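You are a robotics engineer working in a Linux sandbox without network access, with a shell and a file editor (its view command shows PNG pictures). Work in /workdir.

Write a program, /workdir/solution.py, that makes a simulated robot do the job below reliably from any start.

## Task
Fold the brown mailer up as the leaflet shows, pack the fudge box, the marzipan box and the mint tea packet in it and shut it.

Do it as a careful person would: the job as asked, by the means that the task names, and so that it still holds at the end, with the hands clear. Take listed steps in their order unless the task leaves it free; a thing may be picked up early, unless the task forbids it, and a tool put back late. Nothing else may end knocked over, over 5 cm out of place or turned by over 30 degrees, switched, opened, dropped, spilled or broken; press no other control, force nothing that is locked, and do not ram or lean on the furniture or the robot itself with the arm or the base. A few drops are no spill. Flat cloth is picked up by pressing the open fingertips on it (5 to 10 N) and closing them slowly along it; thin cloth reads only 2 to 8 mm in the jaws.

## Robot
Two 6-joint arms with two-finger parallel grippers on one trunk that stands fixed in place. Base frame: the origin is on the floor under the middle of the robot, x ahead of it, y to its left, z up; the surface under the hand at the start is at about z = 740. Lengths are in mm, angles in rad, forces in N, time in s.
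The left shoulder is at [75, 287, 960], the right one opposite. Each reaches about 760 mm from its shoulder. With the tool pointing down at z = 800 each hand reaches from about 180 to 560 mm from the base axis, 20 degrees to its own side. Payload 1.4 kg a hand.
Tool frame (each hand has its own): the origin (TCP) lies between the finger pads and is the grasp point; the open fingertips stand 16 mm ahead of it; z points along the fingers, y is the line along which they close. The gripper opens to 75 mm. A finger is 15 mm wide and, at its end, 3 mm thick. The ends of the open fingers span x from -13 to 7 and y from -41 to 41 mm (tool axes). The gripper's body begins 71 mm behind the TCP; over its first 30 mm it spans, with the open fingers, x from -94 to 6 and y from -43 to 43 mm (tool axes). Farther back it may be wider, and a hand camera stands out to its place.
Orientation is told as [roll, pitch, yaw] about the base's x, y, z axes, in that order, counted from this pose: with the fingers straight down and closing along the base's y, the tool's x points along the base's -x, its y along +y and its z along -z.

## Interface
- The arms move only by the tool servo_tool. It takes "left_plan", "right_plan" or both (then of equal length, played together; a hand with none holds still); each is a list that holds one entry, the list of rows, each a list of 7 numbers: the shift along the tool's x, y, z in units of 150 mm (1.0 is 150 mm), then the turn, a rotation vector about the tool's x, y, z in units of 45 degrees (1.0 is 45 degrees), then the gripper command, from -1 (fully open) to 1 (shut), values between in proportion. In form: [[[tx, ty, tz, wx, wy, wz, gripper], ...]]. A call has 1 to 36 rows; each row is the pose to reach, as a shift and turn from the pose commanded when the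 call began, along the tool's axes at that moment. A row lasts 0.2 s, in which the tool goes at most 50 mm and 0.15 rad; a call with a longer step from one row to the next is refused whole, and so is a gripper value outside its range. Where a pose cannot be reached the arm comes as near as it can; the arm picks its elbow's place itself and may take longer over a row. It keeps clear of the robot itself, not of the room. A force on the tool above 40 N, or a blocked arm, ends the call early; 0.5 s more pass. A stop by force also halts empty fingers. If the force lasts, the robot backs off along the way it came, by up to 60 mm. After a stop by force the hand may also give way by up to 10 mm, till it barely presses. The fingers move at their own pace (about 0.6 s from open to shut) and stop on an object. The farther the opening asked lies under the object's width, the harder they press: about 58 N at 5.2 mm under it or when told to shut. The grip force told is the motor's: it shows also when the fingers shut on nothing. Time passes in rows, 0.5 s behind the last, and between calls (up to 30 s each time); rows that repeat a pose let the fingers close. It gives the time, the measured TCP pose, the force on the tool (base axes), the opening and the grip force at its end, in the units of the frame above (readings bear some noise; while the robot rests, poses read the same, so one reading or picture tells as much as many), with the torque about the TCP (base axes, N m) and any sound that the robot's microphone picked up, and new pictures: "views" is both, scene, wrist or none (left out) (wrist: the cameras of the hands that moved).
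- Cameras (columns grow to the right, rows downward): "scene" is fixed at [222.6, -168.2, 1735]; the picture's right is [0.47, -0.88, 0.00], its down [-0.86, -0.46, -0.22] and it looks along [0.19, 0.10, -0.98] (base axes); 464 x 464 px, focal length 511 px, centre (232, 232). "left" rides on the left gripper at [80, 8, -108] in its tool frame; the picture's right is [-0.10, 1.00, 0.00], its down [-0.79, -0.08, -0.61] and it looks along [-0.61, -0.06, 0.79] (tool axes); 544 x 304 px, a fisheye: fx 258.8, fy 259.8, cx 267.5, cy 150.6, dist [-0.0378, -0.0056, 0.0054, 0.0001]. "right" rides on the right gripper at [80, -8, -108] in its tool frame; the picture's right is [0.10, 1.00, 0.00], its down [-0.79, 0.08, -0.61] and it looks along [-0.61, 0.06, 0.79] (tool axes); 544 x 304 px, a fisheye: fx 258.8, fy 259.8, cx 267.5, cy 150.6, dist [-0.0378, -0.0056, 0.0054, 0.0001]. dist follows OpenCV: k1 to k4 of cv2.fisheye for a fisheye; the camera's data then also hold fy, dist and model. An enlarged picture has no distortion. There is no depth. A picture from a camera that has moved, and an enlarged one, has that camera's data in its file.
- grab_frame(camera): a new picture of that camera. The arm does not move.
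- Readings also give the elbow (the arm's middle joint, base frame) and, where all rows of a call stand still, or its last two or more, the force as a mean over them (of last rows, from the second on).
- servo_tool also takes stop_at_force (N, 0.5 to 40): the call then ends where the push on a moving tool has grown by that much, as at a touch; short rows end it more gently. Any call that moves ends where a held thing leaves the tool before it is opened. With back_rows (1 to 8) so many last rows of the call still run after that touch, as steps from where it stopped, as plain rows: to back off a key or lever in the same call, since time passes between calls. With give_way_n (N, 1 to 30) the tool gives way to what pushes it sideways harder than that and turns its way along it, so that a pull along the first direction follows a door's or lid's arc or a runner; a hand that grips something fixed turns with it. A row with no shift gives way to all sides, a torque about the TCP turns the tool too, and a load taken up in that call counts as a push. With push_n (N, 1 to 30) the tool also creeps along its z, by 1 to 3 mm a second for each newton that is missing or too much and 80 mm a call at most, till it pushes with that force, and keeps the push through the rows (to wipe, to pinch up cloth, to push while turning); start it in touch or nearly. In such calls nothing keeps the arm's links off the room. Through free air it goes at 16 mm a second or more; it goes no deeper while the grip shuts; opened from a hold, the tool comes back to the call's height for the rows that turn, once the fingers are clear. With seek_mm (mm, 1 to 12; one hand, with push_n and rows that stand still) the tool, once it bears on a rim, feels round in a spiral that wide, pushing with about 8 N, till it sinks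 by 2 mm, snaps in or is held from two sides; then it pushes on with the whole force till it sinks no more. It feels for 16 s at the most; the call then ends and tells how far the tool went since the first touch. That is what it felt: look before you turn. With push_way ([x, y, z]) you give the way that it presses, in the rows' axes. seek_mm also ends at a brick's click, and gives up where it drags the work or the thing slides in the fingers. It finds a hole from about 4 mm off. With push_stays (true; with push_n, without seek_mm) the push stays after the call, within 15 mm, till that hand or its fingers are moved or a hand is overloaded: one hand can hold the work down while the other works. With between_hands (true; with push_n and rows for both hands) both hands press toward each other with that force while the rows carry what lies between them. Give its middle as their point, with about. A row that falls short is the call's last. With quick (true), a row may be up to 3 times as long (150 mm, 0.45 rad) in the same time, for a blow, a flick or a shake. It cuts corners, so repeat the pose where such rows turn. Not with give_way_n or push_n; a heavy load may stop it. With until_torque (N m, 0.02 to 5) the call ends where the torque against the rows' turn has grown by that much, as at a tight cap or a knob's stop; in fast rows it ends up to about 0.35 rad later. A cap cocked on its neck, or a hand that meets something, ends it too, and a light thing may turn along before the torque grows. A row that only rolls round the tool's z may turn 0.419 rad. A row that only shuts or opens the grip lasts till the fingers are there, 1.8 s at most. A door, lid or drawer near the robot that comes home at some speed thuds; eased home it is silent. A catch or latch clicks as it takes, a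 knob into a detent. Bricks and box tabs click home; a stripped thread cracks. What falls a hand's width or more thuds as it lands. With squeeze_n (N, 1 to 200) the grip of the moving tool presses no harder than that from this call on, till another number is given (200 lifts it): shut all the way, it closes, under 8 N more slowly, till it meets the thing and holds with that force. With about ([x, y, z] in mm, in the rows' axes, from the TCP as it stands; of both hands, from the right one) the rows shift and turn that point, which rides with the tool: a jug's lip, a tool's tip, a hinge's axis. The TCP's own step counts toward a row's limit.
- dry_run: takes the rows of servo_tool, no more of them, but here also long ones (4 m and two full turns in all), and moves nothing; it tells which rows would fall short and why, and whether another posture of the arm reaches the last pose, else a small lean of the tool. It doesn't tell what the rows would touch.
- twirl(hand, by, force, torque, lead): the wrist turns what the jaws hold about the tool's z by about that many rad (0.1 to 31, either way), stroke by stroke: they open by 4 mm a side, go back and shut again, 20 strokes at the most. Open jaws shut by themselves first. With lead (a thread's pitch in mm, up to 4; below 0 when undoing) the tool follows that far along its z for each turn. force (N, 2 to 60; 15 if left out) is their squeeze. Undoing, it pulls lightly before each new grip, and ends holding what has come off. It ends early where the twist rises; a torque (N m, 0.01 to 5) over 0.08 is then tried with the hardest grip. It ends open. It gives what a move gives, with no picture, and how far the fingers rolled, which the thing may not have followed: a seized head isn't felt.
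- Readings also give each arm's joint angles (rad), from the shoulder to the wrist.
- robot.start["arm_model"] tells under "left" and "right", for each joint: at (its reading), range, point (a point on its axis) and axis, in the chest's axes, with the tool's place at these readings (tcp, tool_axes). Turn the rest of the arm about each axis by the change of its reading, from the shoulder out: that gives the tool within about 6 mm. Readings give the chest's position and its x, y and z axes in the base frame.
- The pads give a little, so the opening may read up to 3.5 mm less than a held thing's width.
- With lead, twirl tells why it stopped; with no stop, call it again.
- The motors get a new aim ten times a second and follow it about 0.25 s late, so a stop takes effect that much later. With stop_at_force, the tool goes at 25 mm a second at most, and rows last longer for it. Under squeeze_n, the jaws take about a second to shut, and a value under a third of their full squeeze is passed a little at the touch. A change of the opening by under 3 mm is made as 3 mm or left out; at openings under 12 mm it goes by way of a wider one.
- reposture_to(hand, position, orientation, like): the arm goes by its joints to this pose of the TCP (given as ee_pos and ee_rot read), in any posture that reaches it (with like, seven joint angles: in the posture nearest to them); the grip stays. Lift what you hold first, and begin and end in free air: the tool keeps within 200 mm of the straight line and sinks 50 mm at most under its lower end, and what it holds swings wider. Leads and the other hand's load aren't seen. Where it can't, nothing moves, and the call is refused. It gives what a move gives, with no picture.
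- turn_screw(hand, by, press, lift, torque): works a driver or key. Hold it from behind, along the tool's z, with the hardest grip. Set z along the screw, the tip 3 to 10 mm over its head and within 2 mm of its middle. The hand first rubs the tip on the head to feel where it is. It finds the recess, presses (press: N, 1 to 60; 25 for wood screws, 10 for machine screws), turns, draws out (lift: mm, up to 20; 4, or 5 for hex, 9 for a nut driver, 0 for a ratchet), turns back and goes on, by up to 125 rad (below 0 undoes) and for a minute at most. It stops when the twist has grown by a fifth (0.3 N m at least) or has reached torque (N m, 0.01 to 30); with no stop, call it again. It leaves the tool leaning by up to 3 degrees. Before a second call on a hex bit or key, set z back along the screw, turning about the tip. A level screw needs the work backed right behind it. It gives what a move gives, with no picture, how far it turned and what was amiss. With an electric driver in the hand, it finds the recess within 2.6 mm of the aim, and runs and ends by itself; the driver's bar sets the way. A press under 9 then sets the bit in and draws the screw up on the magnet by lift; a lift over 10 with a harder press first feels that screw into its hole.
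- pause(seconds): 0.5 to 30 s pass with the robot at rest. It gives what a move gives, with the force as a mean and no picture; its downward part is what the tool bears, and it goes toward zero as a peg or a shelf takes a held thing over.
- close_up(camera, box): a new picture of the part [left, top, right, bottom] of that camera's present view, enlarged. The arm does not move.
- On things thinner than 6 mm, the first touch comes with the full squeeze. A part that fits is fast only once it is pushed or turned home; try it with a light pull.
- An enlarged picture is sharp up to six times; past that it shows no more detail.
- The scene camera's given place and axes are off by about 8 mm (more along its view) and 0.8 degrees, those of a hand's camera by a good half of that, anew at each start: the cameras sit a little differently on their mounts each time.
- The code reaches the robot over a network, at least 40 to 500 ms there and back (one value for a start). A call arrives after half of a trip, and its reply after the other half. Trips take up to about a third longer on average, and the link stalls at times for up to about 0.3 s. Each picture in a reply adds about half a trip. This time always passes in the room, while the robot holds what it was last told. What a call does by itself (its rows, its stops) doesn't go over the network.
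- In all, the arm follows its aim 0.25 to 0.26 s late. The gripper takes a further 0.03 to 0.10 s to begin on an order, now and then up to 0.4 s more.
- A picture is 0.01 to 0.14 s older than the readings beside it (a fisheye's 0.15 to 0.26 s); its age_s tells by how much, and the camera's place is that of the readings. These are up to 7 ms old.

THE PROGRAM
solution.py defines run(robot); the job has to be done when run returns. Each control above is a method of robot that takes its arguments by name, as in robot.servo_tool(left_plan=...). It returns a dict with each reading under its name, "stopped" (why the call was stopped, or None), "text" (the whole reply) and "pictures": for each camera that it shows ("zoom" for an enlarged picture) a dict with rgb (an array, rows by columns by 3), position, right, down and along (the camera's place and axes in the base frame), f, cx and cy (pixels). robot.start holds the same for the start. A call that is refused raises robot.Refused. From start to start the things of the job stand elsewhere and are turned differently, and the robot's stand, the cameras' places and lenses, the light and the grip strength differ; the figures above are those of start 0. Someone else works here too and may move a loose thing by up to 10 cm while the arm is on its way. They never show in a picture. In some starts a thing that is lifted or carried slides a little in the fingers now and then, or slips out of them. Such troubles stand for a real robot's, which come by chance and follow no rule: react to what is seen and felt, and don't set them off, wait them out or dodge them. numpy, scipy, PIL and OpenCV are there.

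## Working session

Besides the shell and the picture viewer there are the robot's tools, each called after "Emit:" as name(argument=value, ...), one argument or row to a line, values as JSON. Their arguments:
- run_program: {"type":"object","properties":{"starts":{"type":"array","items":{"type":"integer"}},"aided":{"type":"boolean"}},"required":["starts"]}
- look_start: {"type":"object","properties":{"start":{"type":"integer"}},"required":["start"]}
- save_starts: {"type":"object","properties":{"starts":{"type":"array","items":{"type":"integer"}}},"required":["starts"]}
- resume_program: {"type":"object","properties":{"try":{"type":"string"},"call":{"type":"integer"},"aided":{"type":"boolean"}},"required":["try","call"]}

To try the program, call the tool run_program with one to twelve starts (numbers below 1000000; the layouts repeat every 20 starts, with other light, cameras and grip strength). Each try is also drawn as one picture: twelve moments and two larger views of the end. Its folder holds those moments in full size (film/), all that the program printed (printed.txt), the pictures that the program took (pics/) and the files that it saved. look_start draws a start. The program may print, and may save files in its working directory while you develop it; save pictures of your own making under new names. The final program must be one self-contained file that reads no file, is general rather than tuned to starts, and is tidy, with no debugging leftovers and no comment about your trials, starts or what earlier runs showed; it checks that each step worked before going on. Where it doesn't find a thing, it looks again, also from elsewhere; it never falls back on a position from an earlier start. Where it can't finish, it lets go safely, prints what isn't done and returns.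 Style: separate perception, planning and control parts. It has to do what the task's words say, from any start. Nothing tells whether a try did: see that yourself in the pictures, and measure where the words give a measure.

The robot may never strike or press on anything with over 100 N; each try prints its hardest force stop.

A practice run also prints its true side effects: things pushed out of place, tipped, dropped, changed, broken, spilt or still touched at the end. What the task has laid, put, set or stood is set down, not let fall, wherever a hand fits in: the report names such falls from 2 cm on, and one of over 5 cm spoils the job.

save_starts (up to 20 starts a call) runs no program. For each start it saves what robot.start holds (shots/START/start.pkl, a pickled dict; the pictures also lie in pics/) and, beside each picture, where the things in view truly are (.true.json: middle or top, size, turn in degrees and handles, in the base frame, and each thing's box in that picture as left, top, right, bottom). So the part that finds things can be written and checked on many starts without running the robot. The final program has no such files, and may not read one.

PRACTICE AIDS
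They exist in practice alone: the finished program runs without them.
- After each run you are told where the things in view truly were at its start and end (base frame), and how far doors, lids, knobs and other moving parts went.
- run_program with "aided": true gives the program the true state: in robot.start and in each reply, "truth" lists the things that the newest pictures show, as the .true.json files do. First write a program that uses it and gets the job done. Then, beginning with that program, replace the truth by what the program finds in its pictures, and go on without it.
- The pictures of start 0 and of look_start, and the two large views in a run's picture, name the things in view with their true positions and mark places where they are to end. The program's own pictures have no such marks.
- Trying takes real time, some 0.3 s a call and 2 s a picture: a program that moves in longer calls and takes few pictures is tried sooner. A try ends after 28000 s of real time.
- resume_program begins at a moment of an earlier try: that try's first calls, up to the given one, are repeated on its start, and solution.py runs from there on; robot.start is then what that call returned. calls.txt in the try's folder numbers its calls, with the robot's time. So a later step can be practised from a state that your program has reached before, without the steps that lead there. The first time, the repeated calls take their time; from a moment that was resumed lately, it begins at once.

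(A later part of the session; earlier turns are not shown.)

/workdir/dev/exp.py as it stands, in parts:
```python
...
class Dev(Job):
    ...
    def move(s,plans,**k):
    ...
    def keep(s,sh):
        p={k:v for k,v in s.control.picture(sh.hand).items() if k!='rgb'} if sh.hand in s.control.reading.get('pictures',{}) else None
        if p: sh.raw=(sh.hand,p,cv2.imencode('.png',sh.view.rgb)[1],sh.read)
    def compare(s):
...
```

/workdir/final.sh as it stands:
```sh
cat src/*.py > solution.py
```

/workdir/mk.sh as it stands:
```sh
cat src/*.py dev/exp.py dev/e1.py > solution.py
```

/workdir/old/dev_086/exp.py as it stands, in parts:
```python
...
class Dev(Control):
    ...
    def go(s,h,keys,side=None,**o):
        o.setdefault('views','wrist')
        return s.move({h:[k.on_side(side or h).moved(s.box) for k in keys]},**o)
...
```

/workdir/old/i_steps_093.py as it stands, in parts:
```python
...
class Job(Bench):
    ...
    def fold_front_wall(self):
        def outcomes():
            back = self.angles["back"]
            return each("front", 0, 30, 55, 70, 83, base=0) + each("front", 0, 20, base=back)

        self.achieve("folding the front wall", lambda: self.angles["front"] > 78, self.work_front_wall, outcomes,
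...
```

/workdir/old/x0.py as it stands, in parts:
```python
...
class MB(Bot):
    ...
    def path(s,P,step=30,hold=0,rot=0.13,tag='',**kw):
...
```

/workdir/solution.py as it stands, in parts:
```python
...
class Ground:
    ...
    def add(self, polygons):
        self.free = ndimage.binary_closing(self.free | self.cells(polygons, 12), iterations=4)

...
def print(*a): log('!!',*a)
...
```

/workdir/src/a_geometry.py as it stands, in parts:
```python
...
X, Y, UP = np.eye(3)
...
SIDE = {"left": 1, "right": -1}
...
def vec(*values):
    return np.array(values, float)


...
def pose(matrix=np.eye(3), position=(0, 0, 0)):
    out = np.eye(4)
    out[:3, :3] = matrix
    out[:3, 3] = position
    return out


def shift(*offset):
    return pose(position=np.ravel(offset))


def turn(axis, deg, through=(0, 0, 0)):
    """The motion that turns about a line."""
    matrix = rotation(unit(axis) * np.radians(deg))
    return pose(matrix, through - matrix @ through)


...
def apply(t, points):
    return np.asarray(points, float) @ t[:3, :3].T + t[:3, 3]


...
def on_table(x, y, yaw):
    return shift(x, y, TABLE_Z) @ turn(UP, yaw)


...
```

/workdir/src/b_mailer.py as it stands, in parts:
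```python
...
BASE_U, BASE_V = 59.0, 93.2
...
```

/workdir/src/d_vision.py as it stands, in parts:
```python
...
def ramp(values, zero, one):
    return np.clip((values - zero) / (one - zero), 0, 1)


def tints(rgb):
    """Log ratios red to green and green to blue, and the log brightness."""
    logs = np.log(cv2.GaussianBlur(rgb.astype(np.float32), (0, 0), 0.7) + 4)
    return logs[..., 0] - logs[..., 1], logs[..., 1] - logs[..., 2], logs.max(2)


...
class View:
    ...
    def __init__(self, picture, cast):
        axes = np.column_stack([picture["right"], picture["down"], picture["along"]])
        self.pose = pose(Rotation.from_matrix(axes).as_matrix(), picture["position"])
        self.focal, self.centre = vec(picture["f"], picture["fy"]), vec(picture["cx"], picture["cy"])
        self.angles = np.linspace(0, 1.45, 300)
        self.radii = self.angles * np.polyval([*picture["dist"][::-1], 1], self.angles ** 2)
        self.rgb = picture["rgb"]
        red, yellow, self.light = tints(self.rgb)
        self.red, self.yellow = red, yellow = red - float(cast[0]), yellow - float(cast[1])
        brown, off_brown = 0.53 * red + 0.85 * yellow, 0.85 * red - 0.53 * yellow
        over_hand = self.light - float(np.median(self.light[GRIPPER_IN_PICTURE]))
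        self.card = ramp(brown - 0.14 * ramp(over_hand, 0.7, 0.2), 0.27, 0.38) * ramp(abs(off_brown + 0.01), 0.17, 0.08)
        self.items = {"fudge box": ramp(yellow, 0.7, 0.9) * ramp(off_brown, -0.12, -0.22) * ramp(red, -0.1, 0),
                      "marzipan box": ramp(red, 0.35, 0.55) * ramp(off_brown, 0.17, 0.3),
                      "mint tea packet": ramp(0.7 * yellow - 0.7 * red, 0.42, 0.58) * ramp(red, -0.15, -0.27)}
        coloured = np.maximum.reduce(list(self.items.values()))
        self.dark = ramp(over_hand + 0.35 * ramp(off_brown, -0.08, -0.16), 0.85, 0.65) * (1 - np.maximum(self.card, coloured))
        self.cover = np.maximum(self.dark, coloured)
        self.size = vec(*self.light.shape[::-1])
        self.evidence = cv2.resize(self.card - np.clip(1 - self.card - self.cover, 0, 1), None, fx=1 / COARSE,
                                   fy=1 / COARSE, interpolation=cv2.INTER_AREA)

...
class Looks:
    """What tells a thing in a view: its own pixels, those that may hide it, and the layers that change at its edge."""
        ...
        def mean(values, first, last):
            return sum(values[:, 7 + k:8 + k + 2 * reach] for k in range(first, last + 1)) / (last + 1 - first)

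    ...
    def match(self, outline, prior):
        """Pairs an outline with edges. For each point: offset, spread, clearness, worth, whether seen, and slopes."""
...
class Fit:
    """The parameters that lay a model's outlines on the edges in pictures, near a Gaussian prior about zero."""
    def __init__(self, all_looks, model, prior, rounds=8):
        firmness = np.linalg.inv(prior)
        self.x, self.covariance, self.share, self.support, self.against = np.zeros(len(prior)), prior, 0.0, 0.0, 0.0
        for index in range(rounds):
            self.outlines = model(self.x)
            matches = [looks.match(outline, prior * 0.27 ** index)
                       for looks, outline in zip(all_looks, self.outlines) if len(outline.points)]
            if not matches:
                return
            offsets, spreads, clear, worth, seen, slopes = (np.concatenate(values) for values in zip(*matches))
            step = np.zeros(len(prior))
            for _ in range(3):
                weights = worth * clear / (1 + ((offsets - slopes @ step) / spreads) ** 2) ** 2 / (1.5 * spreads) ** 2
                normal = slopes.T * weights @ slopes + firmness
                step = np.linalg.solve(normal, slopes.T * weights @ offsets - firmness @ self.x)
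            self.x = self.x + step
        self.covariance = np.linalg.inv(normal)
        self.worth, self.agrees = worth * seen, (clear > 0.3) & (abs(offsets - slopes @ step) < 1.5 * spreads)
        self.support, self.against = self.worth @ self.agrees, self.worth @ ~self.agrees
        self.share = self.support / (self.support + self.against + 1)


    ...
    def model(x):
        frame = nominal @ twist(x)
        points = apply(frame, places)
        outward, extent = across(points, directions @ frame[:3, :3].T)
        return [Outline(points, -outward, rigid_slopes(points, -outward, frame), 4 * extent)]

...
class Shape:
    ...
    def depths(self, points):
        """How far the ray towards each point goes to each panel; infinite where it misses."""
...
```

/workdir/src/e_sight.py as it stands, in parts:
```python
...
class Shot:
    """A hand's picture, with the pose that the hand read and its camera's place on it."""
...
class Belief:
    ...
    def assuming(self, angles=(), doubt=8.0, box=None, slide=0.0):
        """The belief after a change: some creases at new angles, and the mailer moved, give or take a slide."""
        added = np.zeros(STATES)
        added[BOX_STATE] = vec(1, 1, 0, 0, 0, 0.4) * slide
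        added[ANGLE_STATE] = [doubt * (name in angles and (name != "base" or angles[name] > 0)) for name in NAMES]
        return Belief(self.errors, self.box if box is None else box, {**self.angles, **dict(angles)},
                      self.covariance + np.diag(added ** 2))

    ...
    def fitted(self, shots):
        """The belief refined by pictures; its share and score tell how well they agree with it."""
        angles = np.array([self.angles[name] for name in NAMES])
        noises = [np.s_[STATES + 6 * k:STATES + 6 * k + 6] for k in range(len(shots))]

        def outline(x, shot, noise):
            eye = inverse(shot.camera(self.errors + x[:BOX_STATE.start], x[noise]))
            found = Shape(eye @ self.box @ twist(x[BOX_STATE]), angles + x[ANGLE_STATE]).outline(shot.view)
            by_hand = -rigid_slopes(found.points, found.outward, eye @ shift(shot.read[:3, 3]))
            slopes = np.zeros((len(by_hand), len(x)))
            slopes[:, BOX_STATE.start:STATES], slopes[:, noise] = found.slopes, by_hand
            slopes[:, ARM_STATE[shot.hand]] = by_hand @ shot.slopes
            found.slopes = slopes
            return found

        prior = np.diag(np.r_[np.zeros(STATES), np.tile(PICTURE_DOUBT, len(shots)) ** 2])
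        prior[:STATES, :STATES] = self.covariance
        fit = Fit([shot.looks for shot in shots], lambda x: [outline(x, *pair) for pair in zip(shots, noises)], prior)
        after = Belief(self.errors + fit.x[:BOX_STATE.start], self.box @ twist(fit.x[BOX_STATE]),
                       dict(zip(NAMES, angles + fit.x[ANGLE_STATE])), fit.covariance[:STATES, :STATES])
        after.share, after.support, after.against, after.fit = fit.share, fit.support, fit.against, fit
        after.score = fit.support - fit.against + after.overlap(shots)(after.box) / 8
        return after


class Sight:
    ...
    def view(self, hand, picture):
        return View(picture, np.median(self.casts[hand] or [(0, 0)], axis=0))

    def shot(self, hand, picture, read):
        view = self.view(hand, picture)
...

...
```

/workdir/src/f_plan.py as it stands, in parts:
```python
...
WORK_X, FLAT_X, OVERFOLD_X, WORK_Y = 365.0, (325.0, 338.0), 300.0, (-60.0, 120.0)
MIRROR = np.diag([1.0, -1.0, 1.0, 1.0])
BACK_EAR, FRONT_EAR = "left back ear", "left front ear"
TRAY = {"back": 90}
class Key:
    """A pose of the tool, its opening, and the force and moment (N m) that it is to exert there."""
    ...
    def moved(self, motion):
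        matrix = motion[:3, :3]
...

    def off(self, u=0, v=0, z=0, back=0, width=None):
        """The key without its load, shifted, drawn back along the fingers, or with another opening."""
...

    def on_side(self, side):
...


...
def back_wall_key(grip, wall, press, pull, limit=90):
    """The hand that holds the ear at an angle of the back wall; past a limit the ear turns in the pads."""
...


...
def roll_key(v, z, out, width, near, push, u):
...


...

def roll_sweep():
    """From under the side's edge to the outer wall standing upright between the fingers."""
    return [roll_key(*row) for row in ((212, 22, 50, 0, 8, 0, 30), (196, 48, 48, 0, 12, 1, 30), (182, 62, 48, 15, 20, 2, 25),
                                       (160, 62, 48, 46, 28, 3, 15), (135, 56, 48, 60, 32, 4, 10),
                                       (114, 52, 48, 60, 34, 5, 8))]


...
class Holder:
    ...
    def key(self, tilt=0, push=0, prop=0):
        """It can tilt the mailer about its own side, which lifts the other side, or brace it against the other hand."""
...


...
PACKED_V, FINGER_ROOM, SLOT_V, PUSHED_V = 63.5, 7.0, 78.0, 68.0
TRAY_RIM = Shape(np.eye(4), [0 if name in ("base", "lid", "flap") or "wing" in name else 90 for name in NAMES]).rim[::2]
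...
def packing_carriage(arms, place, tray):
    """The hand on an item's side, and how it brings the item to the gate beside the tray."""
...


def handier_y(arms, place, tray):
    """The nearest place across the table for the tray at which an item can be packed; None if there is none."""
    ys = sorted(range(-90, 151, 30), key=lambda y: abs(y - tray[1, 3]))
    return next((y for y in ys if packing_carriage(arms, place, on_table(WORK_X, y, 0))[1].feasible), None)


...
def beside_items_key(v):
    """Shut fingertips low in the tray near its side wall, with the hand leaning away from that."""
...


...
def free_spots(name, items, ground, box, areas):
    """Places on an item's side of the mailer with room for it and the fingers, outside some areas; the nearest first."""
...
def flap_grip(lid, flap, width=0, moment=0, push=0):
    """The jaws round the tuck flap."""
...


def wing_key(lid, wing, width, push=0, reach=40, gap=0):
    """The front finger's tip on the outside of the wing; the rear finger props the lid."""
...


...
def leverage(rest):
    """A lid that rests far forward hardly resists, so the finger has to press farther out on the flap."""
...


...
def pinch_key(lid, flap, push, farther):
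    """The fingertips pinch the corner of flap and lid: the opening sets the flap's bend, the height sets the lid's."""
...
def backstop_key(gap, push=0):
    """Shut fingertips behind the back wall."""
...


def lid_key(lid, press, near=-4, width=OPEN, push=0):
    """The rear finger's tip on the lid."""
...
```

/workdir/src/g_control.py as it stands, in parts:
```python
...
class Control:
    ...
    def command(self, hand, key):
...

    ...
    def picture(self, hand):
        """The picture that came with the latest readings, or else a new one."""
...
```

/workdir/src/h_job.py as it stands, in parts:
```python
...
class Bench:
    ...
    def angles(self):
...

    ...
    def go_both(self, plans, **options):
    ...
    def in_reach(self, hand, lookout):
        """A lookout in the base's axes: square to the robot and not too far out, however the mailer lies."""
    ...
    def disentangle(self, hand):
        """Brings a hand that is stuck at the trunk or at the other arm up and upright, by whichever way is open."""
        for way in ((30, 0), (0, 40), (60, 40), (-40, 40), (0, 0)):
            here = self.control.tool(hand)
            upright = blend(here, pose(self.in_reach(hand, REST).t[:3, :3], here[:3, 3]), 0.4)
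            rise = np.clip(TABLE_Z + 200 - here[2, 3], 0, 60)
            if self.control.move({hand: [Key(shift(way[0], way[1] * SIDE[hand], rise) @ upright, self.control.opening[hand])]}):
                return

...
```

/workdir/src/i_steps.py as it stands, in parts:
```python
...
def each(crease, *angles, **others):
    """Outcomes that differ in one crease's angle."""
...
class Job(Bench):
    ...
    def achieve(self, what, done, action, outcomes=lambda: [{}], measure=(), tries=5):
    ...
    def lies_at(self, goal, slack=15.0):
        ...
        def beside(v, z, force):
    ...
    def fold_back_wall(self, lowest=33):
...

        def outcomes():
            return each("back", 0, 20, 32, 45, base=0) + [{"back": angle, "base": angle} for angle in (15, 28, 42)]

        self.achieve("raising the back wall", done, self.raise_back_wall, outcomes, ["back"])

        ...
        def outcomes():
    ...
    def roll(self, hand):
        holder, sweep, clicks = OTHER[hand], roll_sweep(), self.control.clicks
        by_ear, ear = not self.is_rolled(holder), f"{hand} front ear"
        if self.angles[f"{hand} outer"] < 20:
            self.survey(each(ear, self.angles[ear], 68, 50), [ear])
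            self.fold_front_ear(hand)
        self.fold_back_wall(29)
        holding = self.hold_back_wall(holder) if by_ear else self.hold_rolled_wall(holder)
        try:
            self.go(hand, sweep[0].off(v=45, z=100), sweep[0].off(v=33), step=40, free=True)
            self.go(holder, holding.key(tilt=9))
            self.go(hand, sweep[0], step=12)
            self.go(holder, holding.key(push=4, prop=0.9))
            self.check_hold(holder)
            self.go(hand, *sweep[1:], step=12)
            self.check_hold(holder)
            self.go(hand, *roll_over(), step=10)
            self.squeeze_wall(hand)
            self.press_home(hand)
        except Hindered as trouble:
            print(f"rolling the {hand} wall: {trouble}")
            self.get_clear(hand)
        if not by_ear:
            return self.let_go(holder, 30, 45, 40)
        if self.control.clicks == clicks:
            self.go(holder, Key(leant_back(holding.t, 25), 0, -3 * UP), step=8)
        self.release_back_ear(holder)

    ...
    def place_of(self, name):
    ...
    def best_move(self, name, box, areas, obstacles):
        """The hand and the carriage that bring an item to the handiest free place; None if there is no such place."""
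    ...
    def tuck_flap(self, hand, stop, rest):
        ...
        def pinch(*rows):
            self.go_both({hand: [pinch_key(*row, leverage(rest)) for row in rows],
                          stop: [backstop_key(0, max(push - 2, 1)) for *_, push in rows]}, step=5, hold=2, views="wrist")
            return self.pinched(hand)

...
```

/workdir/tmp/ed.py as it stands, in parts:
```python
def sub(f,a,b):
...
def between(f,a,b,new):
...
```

```bash
cd /workdir; rm -rf old/src_160; cp -r src old/src_160; awk 'length>120{print FILENAME":"FNR": "$0}' src/*.py | sed 's/^src\///'; sh final.sh; python3 - <<'E'
import ast,re,collections
src=open('/workdir/solution.py').read()
t=ast.parse(src)
names=set()
for n in ast.walk(t):
    if isinstance(n,(ast.FunctionDef,ast.ClassDef)): names.add(n.name)
    if isinstance(n,ast.Name) and isinstance(n.ctx,ast.Store): names.add(n.id)
    if isinstance(n,ast.Attribute) and isinstance(n.ctx,ast.Store): names.add(n.attr)
    if isinstance(n,ast.arg): names.add(n.arg)
loads=collections.Counter()
for n in ast.walk(t):
    if isinstance(n,ast.Name) and isinstance(n.ctx,ast.Load): loads[n.id]+=1
    if isinstance(n,ast.Attribute) and isinstance(n.ctx,ast.Load): loads[n.attr]+=1
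print([n for n in names if not loads[n]])
for f in ast.walk(t):
    if isinstance(f,ast.FunctionDef):
        used={n.id for n in ast.walk(f) if isinstance(n,ast.Name) and isinstance(n.ctx,ast.Load)}
        st={n.id for n in ast.walk(f) if isinstance(n,ast.Name) and isinstance(n.ctx,ast.Store)}|{a.arg for a in f.args.args}
        if st-used-{'_','self'}: print(f.name,st-used-{'_','self'})
E
```

```text
c_arm.py:12: HAND_BLOCKS = np.array([((-30, -45, -17), (6, 45, 16)), ((-55, -52, -38), (6, 52, -17)), ((-100, -56, -200), (20, 56, -38)),
d_vision.py:46:         self.dark = ramp(over_hand + 0.35 * ramp(off_brown, -0.08, -0.16), 0.85, 0.65) * (1 - np.maximum(self.card, coloured))
d_vision.py:222:     fit = Fit([Looks(view, view.dark, 0 * view.dark, [view.light])], model, np.diag(vec(5, 5, 5, 0.4, 0.4, 0.4) ** 2), 9)
d_vision.py:293:         behind, before = np.split(self.depths(np.vstack([beside[shown], self.rim[shown]])) - np.tile(ranges[shown], 2), 2, 1)
e_sight.py:173:         return self.assuming({"base": 0 if self.angles["base"] > 5 else self.angles["back"], "back": self.angles["back"]})
e_sight.py:189:             moves = [shift(s * step * way) for way in (X, Y) for s in (1, -1)] + [turn(UP, s * step / 3) for s in (1, -1)]
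e_sight.py:239:         mount = pose(Rotation.from_matrix([m[:3, :3] for m in mounts]).mean().as_matrix(), np.median(mounts, axis=0)[:3, 3])
e_sight.py:291:         mask = cv2.morphologyEx((shot.view.items[name] > 0.5).astype(np.uint8), cv2.MORPH_OPEN, np.ones((3, 3), np.uint8))
f_plan.py:92:     """A fingertip that presses on the blank drags it from one pose to another; it overshoots, as friction holds it back."""
f_plan.py:121:     rows = [(37, 32, depth, 4, 1.5), (50, 33, depth, 3, 2), (62, 30, 14, 1, 2), (75, 26, 15, 0, 2), (90, 22, 16, 0, 2.5),
f_plan.py:152:     return back_wall_key(grip, wall, np.interp(wall, (15, 35, 50, 75), (0, 3, 7, 11)), np.interp(wall, (15, 30, 48, 75), (4, 7, 7, 2)))
f_plan.py:183:         tip = hinge + along * 46 - normal * np.interp(a, (0, 25, 100, 146), (11, 16, 8, 6)) + UP * np.interp(a, (0, 90), (-3, 2))
f_plan.py:209:     return [roll_key(*row) for row in ((212, 22, 50, 0, 8, 0, 30), (196, 48, 48, 0, 12, 1, 30), (182, 62, 48, 15, 20, 2, 25),
f_plan.py:232:         return Key(turn(X, -tilt, (0, BASE_V, 0)) @ self.t, 0, (0, -push, -self.press), self.at, (prop, -self.moment, 0))
f_plan.py:331:     for x_range, v in (((x + 70, x + 120), 185), ((OVERFOLD_X - 55, WORK_X + 60), 226), ((WORK_X + 15, WORK_X + 45), 245)):
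f_plan.py:341:     """Places on an item's side of the mailer with room for it and the fingers, outside some areas; the nearest first."""
f_plan.py:357:         return abs(goal[1, 3] - middle) + sum(25 if free_spots(name, items, ground, goal, areas) else 200 for name in hindering)
f_plan.py:380:     rows = ((28, 52, 3, 41), (52, 54, 3, 40), (80, 54, 4, 36), (100, 52, 5, 37), (118, 46, 5), (135, 36, 4), (150, 26, 2),
f_plan.py:382:     return [wing_key(lid, angle, 54, gap=gap) for gap in (25, 5)] + [wing_key(lid, *row) for row in rows if row[0] > angle + 5]
g_control.py:62:         rows = self.between({hand: [(self.command(hand, key), key.width) for key in keys] for hand, keys in plans.items()}, step)
h_job.py:51:         self.move({hand: [key.on_side(hand).moved(self.frame) for key in keys] for hand, keys in plans.items()}, **options)
h_job.py:111:             if self.control.move({hand: [Key(shift(way[0], way[1] * SIDE[hand], rise) @ upright, self.control.opening[hand])]}):
h_job.py:129:         self.control.move({hand: [self.in_reach(hand, lookout)] for hand in SIDE}, step=45, hold=2, free=True, views="wrist")
h_job.py:166:             rivals = [rival for rival in rivals if any(abs(rival.angles[name] - best.angles[name]) > 8 for name in measure)]
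i_steps.py:62:         return self.home is not None and not self.lies_at(self.home, 36) and max(self.angles["lid"], self.angles["base"]) < 15
i_steps.py:181:             return (each("front", 0, 30, 55, 70, 83, base=0, back=back - 3, **ears) + each("front", 0, 20, 83, base=back)
i_steps.py:254:         """Grips a back ear and holds the back wall a little short of upright, so that the side wall passes it freely."""
i_steps.py:273:         self.go(hand, key, opened, opened, opened.off(z=30, back=10), opened.off(z=50, back=40), free=True, squeeze_n=200)
i_steps.py:288:         """Shuts the jaws till the inner wall lies against the outer one; lifts a little if its tabs catch on the base."""
i_steps.py:430:             screened = place[0, 3] > WORK_X and not packing_carriage(self.control.arms, place, on_table(WORK_X, goal[1, 3], 0))[1].feasible
i_steps.py:445:             move, y = self.best_move(name, self.frame, [], apply(self.frame, TRAY_RIM)), handier_y(arms, place, self.frame)
i_steps.py:504:         self.go(hand, beside_items_key(PUSHED_V + 3).off(z=height), beside.off(back=70), beside.off(back=130), free=True)
i_steps.py:517:             return not (self.is_packed(item) or packing_carriage(self.control.arms, self.place_of(item), self.frame)[1].feasible)
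i_steps.py:532:         self.go(hand, flap_grip(-8, 30, 0, 0.3, 4), flap_grip(-18, 70, 0, 0.4, 6), flap_grip(-30, 100, 0, 0.5, 7), hold=25)
i_steps.py:562:             return [{"lid": lid, "flap": flap} for lid, flap in ((0, 55), (15, 58), (30, 60), (45, 62), (55, 48), (70, 100), (90, 88))]
i_steps.py:585:         rows = [(lid, flap + 5)] + [row for row in ((14, flap + 12), (30, flap + 16), (45, flap + 22)) if row[0] > lid + 2]
i_steps.py:589:         """The angles of lid and flap between the fingers: as the hand's camera sees them, else as the fingertips lie."""
i_steps.py:597:         """Pinches the flap in till it clears the front wall and lowers the lid, while the other hand backs the mailer."""
i_steps.py:600:                           stop: [backstop_key(0, max(push - 2, 1)) for *_, push in rows]}, step=5, hold=2, views="wrist")
i_steps.py:615:         keys = [pinch_key(71, bend - 6, push - 3, leverage(rest)), lid_key(73, 6, 20, 56, 2), lid_key(75, 6, 10, 66), lid_key(78, 7, 4)]
['FRONT_EAR', '_', 'run']
```

```bash
cd /workdir; cat tmp/ed.py; python3 - <<'E'
import sys; sys.path.insert(0,'tmp')
from ed import sub
C,D,E,F,G,H,I=['src/'+n+'.py' for n in ('c_arm','d_vision','e_sight','f_plan','g_control','h_job','i_steps')]
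sub(C,'''HAND_BLOCKS = np.array([((-30, -45, -17), (6, 45, 16)), ((-55, -52, -38), (6, 52, -17)), ((-100, -56, -200), (20, 56, -38)),
                        ((0, -28, -142), (100, 28, -108))], float)''','''HAND_BLOCKS = np.array([((-30, -45, -17), (6, 45, 16)), ((-55, -52, -38), (6, 52, -17)),
                        ((-100, -56, -200), (20, 56, -38)), ((0, -28, -142), (100, 28, -108))], float)''')
sub(D,'''        self.rgb = picture["rgb"]
        red, yellow, self.light = tints(self.rgb)''','''        red, yellow, self.light = tints(picture["rgb"])''')
sub(D,'''        self.dark = ramp(over_hand + 0.35 * ramp(off_brown, -0.08, -0.16), 0.85, 0.65) * (1 - np.maximum(self.card, coloured))
''','''        dim = ramp(over_hand + 0.35 * ramp(off_brown, -0.08, -0.16), 0.85, 0.65)
        self.dark = dim * (1 - np.maximum(self.card, coloured))
''')
sub(D,'''    fit = Fit([Looks(view, view.dark, 0 * view.dark, [view.light])], model, np.diag(vec(5, 5, 5, 0.4, 0.4, 0.4) ** 2), 9)
''','''    fingers = Looks(view, view.dark, 0 * view.dark, [view.light])
    fit = Fit([fingers], model, np.diag(vec(5, 5, 5, 0.4, 0.4, 0.4) ** 2), rounds=9)
''')
sub(D,'''        behind, before = np.split(self.depths(np.vstack([beside[shown], self.rim[shown]])) - np.tile(ranges[shown], 2), 2, 1)
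''','''        farther = self.depths(np.vstack([beside[shown], self.rim[shown]])) - np.tile(ranges[shown], 2)
        behind, before = np.split(farther, 2, 1)
''')
sub(D,'''        self.worth, self.agrees = worth * seen, (clear > 0.3) & (abs(offsets - slopes @ step) < 1.5 * spreads)
        self.support, self.against = self.worth @ self.agrees, self.worth @ ~self.agrees
''','''        agrees = (clear > 0.3) & (abs(offsets - slopes @ step) < 1.5 * spreads)
        self.support, self.against = (worth * seen) @ agrees, (worth * seen) @ ~agrees
''')
sub(D,'''            self.outlines = model(self.x)
            matches = [looks.match(outline, prior * 0.27 ** index)
                       for looks, outline in zip(all_looks, self.outlines) if len(outline.points)]''','''            matches = [looks.match(outline, prior * 0.27 ** index)
                       for looks, outline in zip(all_looks, model(self.x)) if len(outline.points)]''')
sub(E,'''        return self.assuming({"base": 0 if self.angles["base"] > 5 else self.angles["back"], "back": self.angles["back"]})
''','''        back = self.angles["back"]
        return self.assuming({"base": 0 if self.angles["base"] > 5 else back, "back": back})
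''')
sub(E,'''            moves = [shift(s * step * way) for way in (X, Y) for s in (1, -1)] + [turn(UP, s * step / 3) for s in (1, -1)]
''','''            moves = [move for by in (step, -step) for move in (shift(by * X), shift(by * Y), turn(UP, by / 3))]
''')
sub(E,'''after.share, after.support, after.against, after.fit = fit.share, fit.support, fit.against, fit''','''after.share, after.support, after.against = fit.share, fit.support, fit.against''')
sub(E,'''        mount = pose(Rotation.from_matrix([m[:3, :3] for m in mounts]).mean().as_matrix(), np.median(mounts, axis=0)[:3, 3])
        return Shot(hand, view, read, mount, self.errors[hand])''','''        matrix = Rotation.from_matrix([mount[:3, :3] for mount in mounts]).mean().as_matrix()
        return Shot(hand, view, read, pose(matrix, np.median(mounts, axis=0)[:3, 3]), self.errors[hand])''')
sub(E,'''        mask = cv2.morphologyEx((shot.view.items[name] > 0.5).astype(np.uint8), cv2.MORPH_OPEN, np.ones((3, 3), np.uint8))
''','''        mask = cv2.morphologyEx(np.uint8(shot.view.items[name] > 0.5), cv2.MORPH_OPEN, np.ones((3, 3), np.uint8))
''')
sub(F,'''BACK_EAR, FRONT_EAR = "left back ear", "left front ear"''','''BACK_EAR = "left back ear"''')
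sub(F,'''"""A fingertip that presses on the blank drags it from one pose to another; it overshoots, as friction holds it back."""''','''"""A fingertip drags the blank from one pose to another; it aims beyond that, as friction holds it back."""''')
sub(F,'''    rows = [(37, 32, depth, 4, 1.5), (50, 33, depth, 3, 2), (62, 30, 14, 1, 2), (75, 26, 15, 0, 2), (90, 22, 16, 0, 2.5),
            (110, 18, 16, 0, 3),''','''    rows = [(37, 32, depth, 4, 1.5), (50, 33, depth, 3, 2), (62, 30, 14, 1, 2), (75, 26, 15, 0, 2),
            (90, 22, 16, 0, 2.5), (110, 18, 16, 0, 3),''')
sub(F,'''    return back_wall_key(grip, wall, np.interp(wall, (15, 35, 50, 75), (0, 3, 7, 11)), np.interp(wall, (15, 30, 48, 75), (4, 7, 7, 2)))
''','''    press, pull = np.interp(wall, (15, 35, 50, 75), (0, 3, 7, 11)), np.interp(wall, (15, 30, 48, 75), (4, 7, 7, 2))
    return back_wall_key(grip, wall, press, pull)
''')
sub(F,'''        tip = hinge + along * 46 - normal * np.interp(a, (0, 25, 100, 146), (11, 16, 8, 6)) + UP * np.interp(a, (0, 90), (-3, 2))
''','''        behind, rise = np.interp(a, (0, 25, 100, 146), (11, 16, 8, 6)), np.interp(a, (0, 90), (-3, 2))
        tip = hinge + along * 46 - normal * behind + UP * rise
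''')
sub(F,'''    return [roll_key(*row) for row in ((212, 22, 50, 0, 8, 0, 30), (196, 48, 48, 0, 12, 1, 30), (182, 62, 48, 15, 20, 2, 25),
                                       (160, 62, 48, 46, 28, 3, 15), (135, 56, 48, 60, 32, 4, 10),
                                       (114, 52, 48, 60, 34, 5, 8))]
''','''    return [roll_key(*row) for row in ((212, 22, 50, 0, 8, 0, 30), (196, 48, 48, 0, 12, 1, 30),
                                       (182, 62, 48, 15, 20, 2, 25), (160, 62, 48, 46, 28, 3, 15),
                                       (135, 56, 48, 60, 32, 4, 10), (114, 52, 48, 60, 34, 5, 8))]
''')
sub(F,'''def roll_sweep():''','''def beside_side_key():
    """Shut fingertips beside the flat side's edge; the hand stays upright enough to clear what stands farther out."""
    return roll_key(245, 22, 34, 0, 8, 0, 30)


def roll_sweep():''')
sub(F,'''        return Key(turn(X, -tilt, (0, BASE_V, 0)) @ self.t, 0, (0, -push, -self.press), self.at, (prop, -self.moment, 0))
''','''        tilted = turn(X, -tilt, (0, BASE_V, 0)) @ self.t
        return Key(tilted, 0, (0, -push, -self.press), self.at, (prop, -self.moment, 0))
''')
sub(F,'''    for x_range, v in (((x + 70, x + 120), 185), ((OVERFOLD_X - 55, WORK_X + 60), 226), ((WORK_X + 15, WORK_X + 45), 245)):
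        areas.append(np.array([(along, y + s * v) for along in x_range for s in (1, -1)]))
''','''    for *x_range, v in ((x + 70, x + 120, 185), (OVERFOLD_X - 55, WORK_X + 60, 226), (WORK_X + 15, WORK_X + 45, 245)):
        areas.append(np.array([(along, y + s * v) for along in x_range for s in (1, -1)]))
''')
sub(F,'''"""Places on an item's side of the mailer with room for it and the fingers, outside some areas; the nearest first."""''','''"""Places on an item's side of the mailer, outside some areas, with room for it and the fingers; nearest first."""''')
sub(F,'''        return abs(goal[1, 3] - middle) + sum(25 if free_spots(name, items, ground, goal, areas) else 200 for name in hindering)
''','''        moves = [25 if free_spots(name, items, ground, goal, areas) else 200 for name in hindering]
        return abs(goal[1, 3] - middle) + sum(moves)
''')
sub(F,'''    rows = ((28, 52, 3, 41), (52, 54, 3, 40), (80, 54, 4, 36), (100, 52, 5, 37), (118, 46, 5), (135, 36, 4), (150, 26, 2),
            (160, 13))
    return [wing_key(lid, angle, 54, gap=gap) for gap in (25, 5)] + [wing_key(lid, *row) for row in rows if row[0] > angle + 5]
''','''    rows = ((28, 52, 3, 41), (52, 54, 3, 40), (80, 54, 4, 36), (100, 52, 5, 37), (118, 46, 5), (135, 36, 4),
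            (150, 26, 2), (160, 13))
    nearing = [wing_key(lid, angle, 54, gap=gap) for gap in (25, 5)]
    return nearing + [wing_key(lid, *row) for row in rows if row[0] > angle + 5]
''')
sub(G,'''        rows = self.between({hand: [(self.command(hand, key), key.width) for key in keys] for hand, keys in plans.items()}, step)
''','''        rows = self.between({hand: [(self.command(hand, key), key.width) for key in keys]
                             for hand, keys in plans.items()}, step)
''')
sub(H,'''        self.move({hand: [key.on_side(hand).moved(self.frame) for key in keys] for hand, keys in plans.items()}, **options)
''','''        plans = {hand: [key.on_side(hand).moved(self.frame) for key in keys] for hand, keys in plans.items()}
        self.move(plans, **options)
''')
sub(H,'''            if self.control.move({hand: [Key(shift(way[0], way[1] * SIDE[hand], rise) @ upright, self.control.opening[hand])]}):
''','''            goal = Key(shift(ahead, out * SIDE[hand], rise) @ upright, self.control.opening[hand])
            if self.control.move({hand: [goal]}):
''')
sub(H,'''        for way in ((30, 0), (0, 40)''','''        for ahead, out in ((30, 0), (0, 40)''')
sub(H,'''        self.control.move({hand: [self.in_reach(hand, lookout)] for hand in SIDE}, step=45, hold=2, free=True, views="wrist")
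''','''        plans = {hand: [self.in_reach(hand, lookout)] for hand in SIDE}
        self.control.move(plans, step=45, hold=2, free=True, views="wrist")
''')
sub(H,'''            rivals = [rival for rival in rivals if any(abs(rival.angles[name] - best.angles[name]) > 8 for name in measure)]
''','''            rivals = [fit for fit in rivals if any(abs(fit.angles[name] - best.angles[name]) > 8 for name in measure)]
''')
sub(I,'''        return self.home is not None and not self.lies_at(self.home, 36) and max(self.angles["lid"], self.angles["base"]) < 15
''','''        movable = max(self.angles["lid"], self.angles["base"]) < 15
        return movable and self.home is not None and not self.lies_at(self.home, 36)
''')
sub(I,'''            return (each("front", 0, 30, 55, 70, 83, base=0, back=back - 3, **ears) + each("front", 0, 20, 83, base=back)
                    + [{"front": 83, "base": 18, "back": 18}])''','''            return (each("front", 0, 30, 55, 70, 83, base=0, back=back - 3, **ears)
                    + each("front", 0, 20, 83, base=back) + each("front", 83, base=18, back=18))''')
sub(I,'''"""Grips a back ear and holds the back wall a little short of upright, so that the side wall passes it freely."""''','''"""Holds the back wall by an ear, a little short of upright, so that the side wall passes it freely."""''')
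sub(I,'''        self.go(hand, key, opened, opened, opened.off(z=30, back=10), opened.off(z=50, back=40), free=True, squeeze_n=200)
''','''        way_out = opened.off(z=30, back=10), opened.off(z=50, back=40)
        self.go(hand, key, opened, opened, *way_out, free=True, squeeze_n=200)
''')
sub(I,'''"""Shuts the jaws till the inner wall lies against the outer one; lifts a little if its tabs catch on the base."""''','''"""Shuts the jaws till the inner wall lies against the outer one; lifts a little if its tabs catch."""''')
sub(I,'''            screened = place[0, 3] > WORK_X and not packing_carriage(self.control.arms, place, on_table(WORK_X, goal[1, 3], 0))[1].feasible
''','''            screened = place[0, 3] > WORK_X and not can_pack(self.control.arms, place, on_table(WORK_X, goal[1, 3], 0))
''')
sub(F,'''def handier_y(''','''def can_pack(arms, place, tray):
    return packing_carriage(arms, place, tray)[1].feasible


def handier_y(''')
sub(F,'''if packing_carriage(arms, place, on_table(WORK_X, y, 0))[1].feasible), None)''','''if can_pack(arms, place, on_table(WORK_X, y, 0))), None)''')
sub(I,'''            move, y = self.best_move(name, self.frame, [], apply(self.frame, TRAY_RIM)), handier_y(arms, place, self.frame)
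''','''            move = self.best_move(name, self.frame, [], apply(self.frame, TRAY_RIM))
            y = handier_y(arms, place, self.frame)
''')
sub(I,'''        self.go(hand, beside_items_key(PUSHED_V + 3).off(z=height), beside.off(back=70), beside.off(back=130), free=True)
''','''        eased = beside_items_key(PUSHED_V + 3).off(z=height)
        self.go(hand, eased, beside.off(back=70), beside.off(back=130), free=True)
''')
sub(I,'''packing_carriage(self.control.arms, self.place_of(item), self.frame)[1].feasible)''','''can_pack(self.control.arms, self.place_of(item), self.frame))''')
sub(I,'''        self.go(hand, flap_grip(-8, 30, 0, 0.3, 4), flap_grip(-18, 70, 0, 0.4, 6), flap_grip(-30, 100, 0, 0.5, 7), hold=25)
''','''        bending = (-8, 30, 0, 0.3, 4), (-18, 70, 0, 0.4, 6), (-30, 100, 0, 0.5, 7)
        self.go(hand, *(flap_grip(*row) for row in bending), hold=25)
''')
sub(I,'''        def outcomes():
            return [{"lid": lid, "flap": flap} for lid, flap in ((0, 55), (15, 58), (30, 60), (45, 62), (55, 48), (70, 100), (90, 88))]

        self.achieve("shutting the lid", self.is_shut, self.tuck, outcomes, ["lid"], tries=6)''','''        outcomes = [{"lid": lid, "flap": flap}
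                    for lid, flap in ((0, 55), (15, 58), (30, 60), (45, 62), (55, 48), (70, 100), (90, 88))]
        self.achieve("shutting the lid", self.is_shut, self.tuck, lambda: outcomes, ["lid"], tries=6)''')
sub(I,'''        rows = [(lid, flap + 5)] + [row for row in ((14, flap + 12), (30, flap + 16), (45, flap + 22)) if row[0] > lid + 2]
''','''        rows = [(lid, flap + 5)] + [(to, flap + more) for to, more in ((14, 12), (30, 16), (45, 22)) if to > lid + 2]
''')
sub(I,'''"""The angles of lid and flap between the fingers: as the hand's camera sees them, else as the fingertips lie."""''','''"""The angles of lid and flap between the fingers: as the camera sees them, else as the fingertips lie."""''')
sub(I,'''"""Pinches the flap in till it clears the front wall and lowers the lid, while the other hand backs the mailer."""''','''"""Pinches the flap in till it clears the front wall and lowers the lid; the other hand backs the mailer."""''')
sub(I,'''            self.go_both({hand: [pinch_key(*row, leverage(rest)) for row in rows],
                          stop: [backstop_key(0, max(push - 2, 1)) for *_, push in rows]}, step=5, hold=2, views="wrist")
''','''            plans = {hand: [pinch_key(*row, leverage(rest)) for row in rows],
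                     stop: [backstop_key(0, max(push - 2, 1)) for *_, push in rows]}
            self.go_both(plans, step=5, hold=2, views="wrist")
''')
sub(I,'''        keys = [pinch_key(71, bend - 6, push - 3, leverage(rest)), lid_key(73, 6, 20, 56, 2), lid_key(75, 6, 10, 66), lid_key(78, 7, 4)]
''','''        keys = [pinch_key(71, bend - 6, push - 3, leverage(rest)), lid_key(73, 6, 20, 56, 2), lid_key(75, 6, 10, 66),
                lid_key(78, 7, 4)]
''')
sub(I,'''            self.go(hand, sweep[0].off(v=45, z=100), sweep[0].off(v=33), step=40, free=True)
''','''            self.go(hand, beside_side_key().off(v=12, z=100), beside_side_key(), step=40, free=True)
''')
sub('dev/exp.py',"cv2.imencode('.png',sh.view.rgb)[1]","cv2.imencode('.png',s.control.picture(sh.hand)['rgb'])[1]")
E
awk 'length>120{print FILENAME":"FNR": "$0}' src/*.py; sh final.sh; python3 -c "import solution"
```

```text
def sub(f,a,b):
    f='/workdir/src/'+f if '/' not in f else f
    t=open(f).read(); assert t.count(a)==1,(f,a,t.count(a)); open(f,'w').write(t.replace(a,b))
def between(f,a,b,new):
    f='/workdir/src/'+f if '/' not in f else f
    t=open(f).read(); i=t.index(a); j=t.index(b,i+1); open(f,'w').write(t[:i]+new+t[j:])
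```

Emit:
run_program(
  starts=[100,101,102,103,104,105,106,107,108,117],
  aided=false,
)

```text
start 100: the program ran to its end; ended at 938 s after 332 calls; force stops 0; side effects: none; picture: runs/161_start100/film.png
truly, at the start (base frame, mm): brown mailer middle [307.0, -45.0, 741.0], turned -65.0 degrees; fudge box middle [508.0, 228.0, 749.0], turned -31.0 degrees; brown mailer inside top [311.0, -44.0, 743.0], turned -65.0 degrees; marzipan box middle [251.0, -256.0, 749.0], turned -16.0 degrees; mint tea packet middle [545.0, -277.0, 749.0], turned 94.0 degrees; brown mailer right inner wall middle [389.0, -222.0, 741.0], turned to 0.0 degrees (shut 90.0, open 0.0); brown mailer right wall top middle [374.0, -191.0, 741.0], turned to 0.0 degrees (shut 90.0, open 0.0); brown mailer right outer wall middle [360.0, -159.0, 741.0], turned to -0.0 degrees (shut 90.0, open 0.0); brown mailer right front ear middle [275.0, -188.0, 741.0], turned to -0.0 degrees (shut 90.0, open 0.0); long slat middle [361.0, -403.0, 770.0], turned -180.0 degrees; brown mailer left outer wall middle [255.0, 68.0, 741.0], turned to -0.0 degrees (shut 90.0, open 0.0); brown mailer left wall top middle [240.0, 100.0, 741.0], turned to 0.0 degrees (shut 90.0, open 0.0); brown mailer right back ear middle [437.0, -114.0, 741.0], turned to 0.0 degrees (shut 90.0, open 0.0); brown mailer left back ear middle [340.0, 97.0, 741.0], turned to 0.0 degrees (shut 90.0, open 0.0); brown mailer left inner wall middle [226.0, 131.0, 741.0], turned to 0.0 degrees (shut 90.0, open 0.0); brown mailer left front ear middle [178.0, 23.0, 741.0], turned to -0.0 degrees (shut 90.0, open 0.0)
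truly, at the end (base frame, mm): brown mailer middle [352.0, 35.0, 741.0], turned -89.0 degrees; brown mailer left wall top middle [350.0, 125.0, 805.0], turned to 80.3 degrees (shut 90.0, open 0.0); brown mailer right wall top middle [354.0, -56.0, 805.0], turned to 80.9 degrees (shut 90.0, open 0.0); brown mailer left outer wall middle [350.0, 128.0, 773.0], turned to 89.6 degrees (shut 90.0, open 0.0); brown mailer right outer wall middle [354.0, -59.0, 773.0], turned to 89.6 degrees (shut 90.0, open 0.0); brown mailer left inner wall middle [350.0, 121.0, 775.0], turned to 99.0 degrees (shut 90.0, open 0.0); brown mailer right inner wall middle [354.0, -52.0, 775.0], turned to 98.4 degrees (shut 90.0, open 0.0); brown mailer right lid wing middle [354.0, -44.0, 779.0], turned to 99.4 degrees (shut 90.0, open 0.0); thumb screw middle [351.0, 431.0, 779.0], turned -90.0 degrees; brown mailer lid middle [352.0, 35.0, 802.0], turned to 91.3 degrees (shut 90.0, open 0.0); waste strainer middle [261.0, 431.0, 765.0], turned -90.0 degrees; brown mailer front wall middle [292.0, 33.0, 773.0], turned to 89.3 degrees (shut 90.0, open 0.0); long slat middle [361.0, -403.0, 770.0], turned -180.0 degrees; waste cover middle [441.0, 431.0, 765.0], turned -90.0 degrees; brown mailer back wall middle [410.0, 36.0, 773.0], turned to 91.0 degrees (shut 90.0, open 0.0); short slat middle [361.0, -443.0, 770.0], turned -180.0 degrees
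truly, parts that move: brown mailer right inner wall turns from 90 (shut) to 0 (open) degrees: 0 at the start, 0 to 111.2 on the way, 98.4 at the end; brown mailer right wall top turns from 90 (shut) to 0 (open) degrees: 0 at the start, 0 to 82.4 on the way, 80.9 at the end; brown mailer right outer wall turns from 90 (shut) to 0 (open) degrees: -0 at the start, -0 to 90.4 on the way, 89.6 at the end; brown mailer right front ear turns from 90 (shut) to 0 (open) degrees: -0 at the start, -14.1 to 141.6 on the way, 89.5 at the end; brown mailer left outer wall turns from 90 (shut) to 0 (open) degrees: -0 at the start, -0 to 90.4 on the way, 89.6 at the end; brown mailer left wall top turns from 90 (shut) to 0 (open) degrees: 0 at the start, 0 to 94.3 on the way, 80.3 at the end; brown mailer right back ear turns from 90 (shut) to 0 (open) degrees: 0 at the start, 0 to 157.7 on the way, 89.5 at the end; brown mailer left back ear turns from 90 (shut) to 0 (open) degrees: 0 at the start, 0 to 151.9 on the way, 89.5 at the end
packing the marzipan box: it is not in the hand
The mailer is folded, packed and shut.

start 101: the program ran to its end; ended at 1074 s after 361 calls; force stops 0; side effects: none; picture: runs/161_start101/film.png
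truly, at the start (base frame, mm): brown mailer middle [379.0, 29.0, 741.0], turned -77.0 degrees; fudge box middle [516.0, 246.0, 749.0], turned -25.0 degrees; brown mailer inside top [382.0, 30.0, 743.0], turned -77.0 degrees; marzipan box middle [363.0, -273.0, 749.0], turned 38.0 degrees; mint tea packet middle [530.0, -155.0, 749.0], turned 134.0 degrees; brown mailer right front ear middle [317.0, -104.0, 741.0], turned to -0.0 degrees (shut 90.0, open 0.0); brown mailer right outer wall middle [406.0, -93.0, 741.0], turned to -0.0 degrees (shut 90.0, open 0.0); brown mailer right wall top middle [414.0, -127.0, 741.0], turned to 0.0 degrees (shut 90.0, open 0.0); brown mailer right inner wall middle [421.0, -161.0, 741.0], turned to 0.0 degrees (shut 90.0, open 0.0); brown mailer left front ear middle [266.0, 122.0, 741.0], turned to -0.0 degrees (shut 90.0, open 0.0); brown mailer left outer wall middle [351.0, 151.0, 741.0], turned to -0.0 degrees (shut 90.0, open 0.0); brown mailer left wall top middle [343.0, 185.0, 741.0], turned to 0.0 degrees (shut 90.0, open 0.0); brown mailer front wall middle [291.0, 9.0, 741.0], turned to 0.0 degrees (shut 90.0, open 0.0); brown mailer left inner wall middle [336.0, 218.0, 741.0], turned to 0.0 degrees (shut 90.0, open 0.0); brown mailer left back ear middle [440.0, 162.0, 741.0], turned to 0.0 degrees (shut 90.0, open 0.0); brown mailer right back ear middle [491.0, -65.0, 741.0], turned to 0.0 degrees (shut 90.0, open 0.0)
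truly, at the end (base frame, mm): brown mailer middle [350.0, 22.0, 741.0], turned -90.0 degrees; brown mailer left wall top middle [350.0, 113.0, 805.0], turned to 81.3 degrees (shut 90.0, open 0.0); brown mailer right wall top middle [350.0, -68.0, 805.0], turned to 80.9 degrees (shut 90.0, open 0.0); brown mailer left outer wall middle [350.0, 116.0, 773.0], turned to 89.6 degrees (shut 90.0, open 0.0); brown mailer right outer wall middle [350.0, -71.0, 773.0], turned to 89.6 degrees (shut 90.0, open 0.0); brown mailer left inner wall middle [350.0, 109.0, 775.0], turned to 98.0 degrees (shut 90.0, open 0.0); brown mailer right inner wall middle [350.0, -64.0, 775.0], turned to 98.4 degrees (shut 90.0, open 0.0); brown mailer right lid wing middle [351.0, -57.0, 779.0], turned to 96.8 degrees (shut 90.0, open 0.0); long slat middle [411.0, -353.0, 770.0], turned -180.0 degrees; brown mailer lid middle [350.0, 22.0, 802.0], turned to 91.2 degrees (shut 90.0, open 0.0); brown mailer front wall middle [291.0, 23.0, 773.0], turned to 89.3 degrees (shut 90.0, open 0.0); brown mailer tuck flap middle [294.0, 23.0, 772.0], turned to 88.3 degrees (shut 90.0, open 0.0); short slat middle [411.0, -393.0, 770.0], turned -180.0 degrees; brown mailer back wall middle [408.0, 22.0, 773.0], turned to 91.1 degrees (shut 90.0, open 0.0); waste strainer middle [311.0, 481.0, 765.0], turned -90.0 degrees; slat stand middle [411.0, -413.0, 752.0], turned -90.0 degrees
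truly, parts that move: brown mailer right front ear turns from 90 (shut) to 0 (open) degrees: -0 at the start, -13.2 to 144.4 on the way, 89.5 at the end; brown mailer right outer wall turns from 90 (shut) to 0 (open) degrees: -0 at the start, -0 to 90.4 on the way, 89.6 at the end; brown mailer right wall top turns from 90 (shut) to 0 (open) degrees: 0 at the start, 0 to 96.7 on the way, 80.9 at the end; brown mailer right inner wall turns from 90 (shut) to 0 (open) degrees: 0 at the start, 0 to 106.7 on the way, 98.4 at the end; brown mailer left front ear turns from 90 (shut) to 0 (open) degrees: -0 at the start, -13.2 to 141.7 on the way, 89.5 at the end; brown mailer left outer wall turns from 90 (shut) to 0 (open) degrees: -0 at the start, -0 to 90.4 on the way, 89.6 at the end; brown mailer left wall top turns from 90 (shut) to 0 (open) degrees: 0 at the start, 0 to 83.1 on the way, 81.3 at the end; brown mailer front wall turns from 90 (shut) to 0 (open) degrees: 0 at the start, 0 to 142.6 on the way, 89.3 at the end
packing the fudge box: it is not where it was
packing the fudge box: it is not in the hand
The mailer is folded, packed and shut.

start 102: the program ran to its end; ended at 803 s after 304 calls; force stops 0; side effects: none; picture: runs/161_start102/film.png
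truly, at the start (base frame, mm): brown mailer middle [343.0, 41.0, 741.0], turned -59.0 degrees; fudge box middle [593.0, 267.0, 749.0], turned -36.0 degrees; brown mailer inside top [346.0, 43.0, 743.0], turned -59.0 degrees; marzipan box middle [282.0, -226.0, 749.0], turned 26.0 degrees; mint tea packet middle [597.0, -202.0, 749.0], turned -40.0 degrees; brown mailer left outer wall middle [279.0, 148.0, 741.0], turned to -0.0 degrees (shut 90.0, open 0.0); brown mailer left back ear middle [360.0, 187.0, 741.0], turned to 0.0 degrees (shut 90.0, open 0.0); brown mailer left wall top middle [261.0, 178.0, 741.0], turned to 0.0 degrees (shut 90.0, open 0.0); brown mailer back wall middle [421.0, 87.0, 741.0], turned to -0.0 degrees (shut 90.0, open 0.0); brown mailer left front ear middle [207.0, 95.0, 741.0], turned to -0.0 degrees (shut 90.0, open 0.0); brown mailer front wall middle [265.0, -5.0, 741.0], turned to 0.0 degrees (shut 90.0, open 0.0); brown mailer left inner wall middle [243.0, 208.0, 741.0], turned to 0.0 degrees (shut 90.0, open 0.0); brown mailer right front ear middle [326.0, -104.0, 741.0], turned to -0.0 degrees (shut 90.0, open 0.0); brown mailer left lid wing middle [444.0, 224.0, 741.0], turned to 0.0 degrees (shut 90.0, open 0.0); brown mailer lid middle [497.0, 133.0, 741.0], turned to -0.0 degrees (shut 90.0, open 0.0); long slat middle [411.0, -303.0, 770.0], turned -180.0 degrees
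truly, at the end (base frame, mm): brown mailer middle [354.0, 27.0, 741.0], turned -88.0 degrees; brown mailer left wall top middle [351.0, 118.0, 805.0], turned to 82.0 degrees (shut 90.0, open 0.0); brown mailer right wall top middle [356.0, -63.0, 805.0], turned to 80.8 degrees (shut 90.0, open 0.0); brown mailer left outer wall middle [351.0, 121.0, 773.0], turned to 89.6 degrees (shut 90.0, open 0.0); brown mailer right outer wall middle [357.0, -66.0, 773.0], turned to 89.6 degrees (shut 90.0, open 0.0); brown mailer left inner wall middle [351.0, 114.0, 774.0], turned to 97.3 degrees (shut 90.0, open 0.0); brown mailer right inner wall middle [356.0, -59.0, 775.0], turned to 98.5 degrees (shut 90.0, open 0.0); long slat middle [411.0, -303.0, 770.0], turned -180.0 degrees; short slat middle [411.0, -343.0, 770.0], turned -180.0 degrees; brown mailer lid middle [354.0, 27.0, 802.0], turned to 91.5 degrees (shut 90.0, open 0.0); brown mailer front wall middle [294.0, 26.0, 773.0], turned to 89.3 degrees (shut 90.0, open 0.0); brown mailer tuck flap middle [297.0, 26.0, 772.0], turned to 88.1 degrees (shut 90.0, open 0.0); long slat middle [411.0, -383.0, 770.0], turned -180.0 degrees; slat stand middle [411.0, -363.0, 752.0], turned -90.0 degrees; brown mailer back wall middle [412.0, 29.0, 773.0], turned to 90.8 degrees (shut 90.0, open 0.0); short slat middle [411.0, -423.0, 770.0], turned -180.0 degrees
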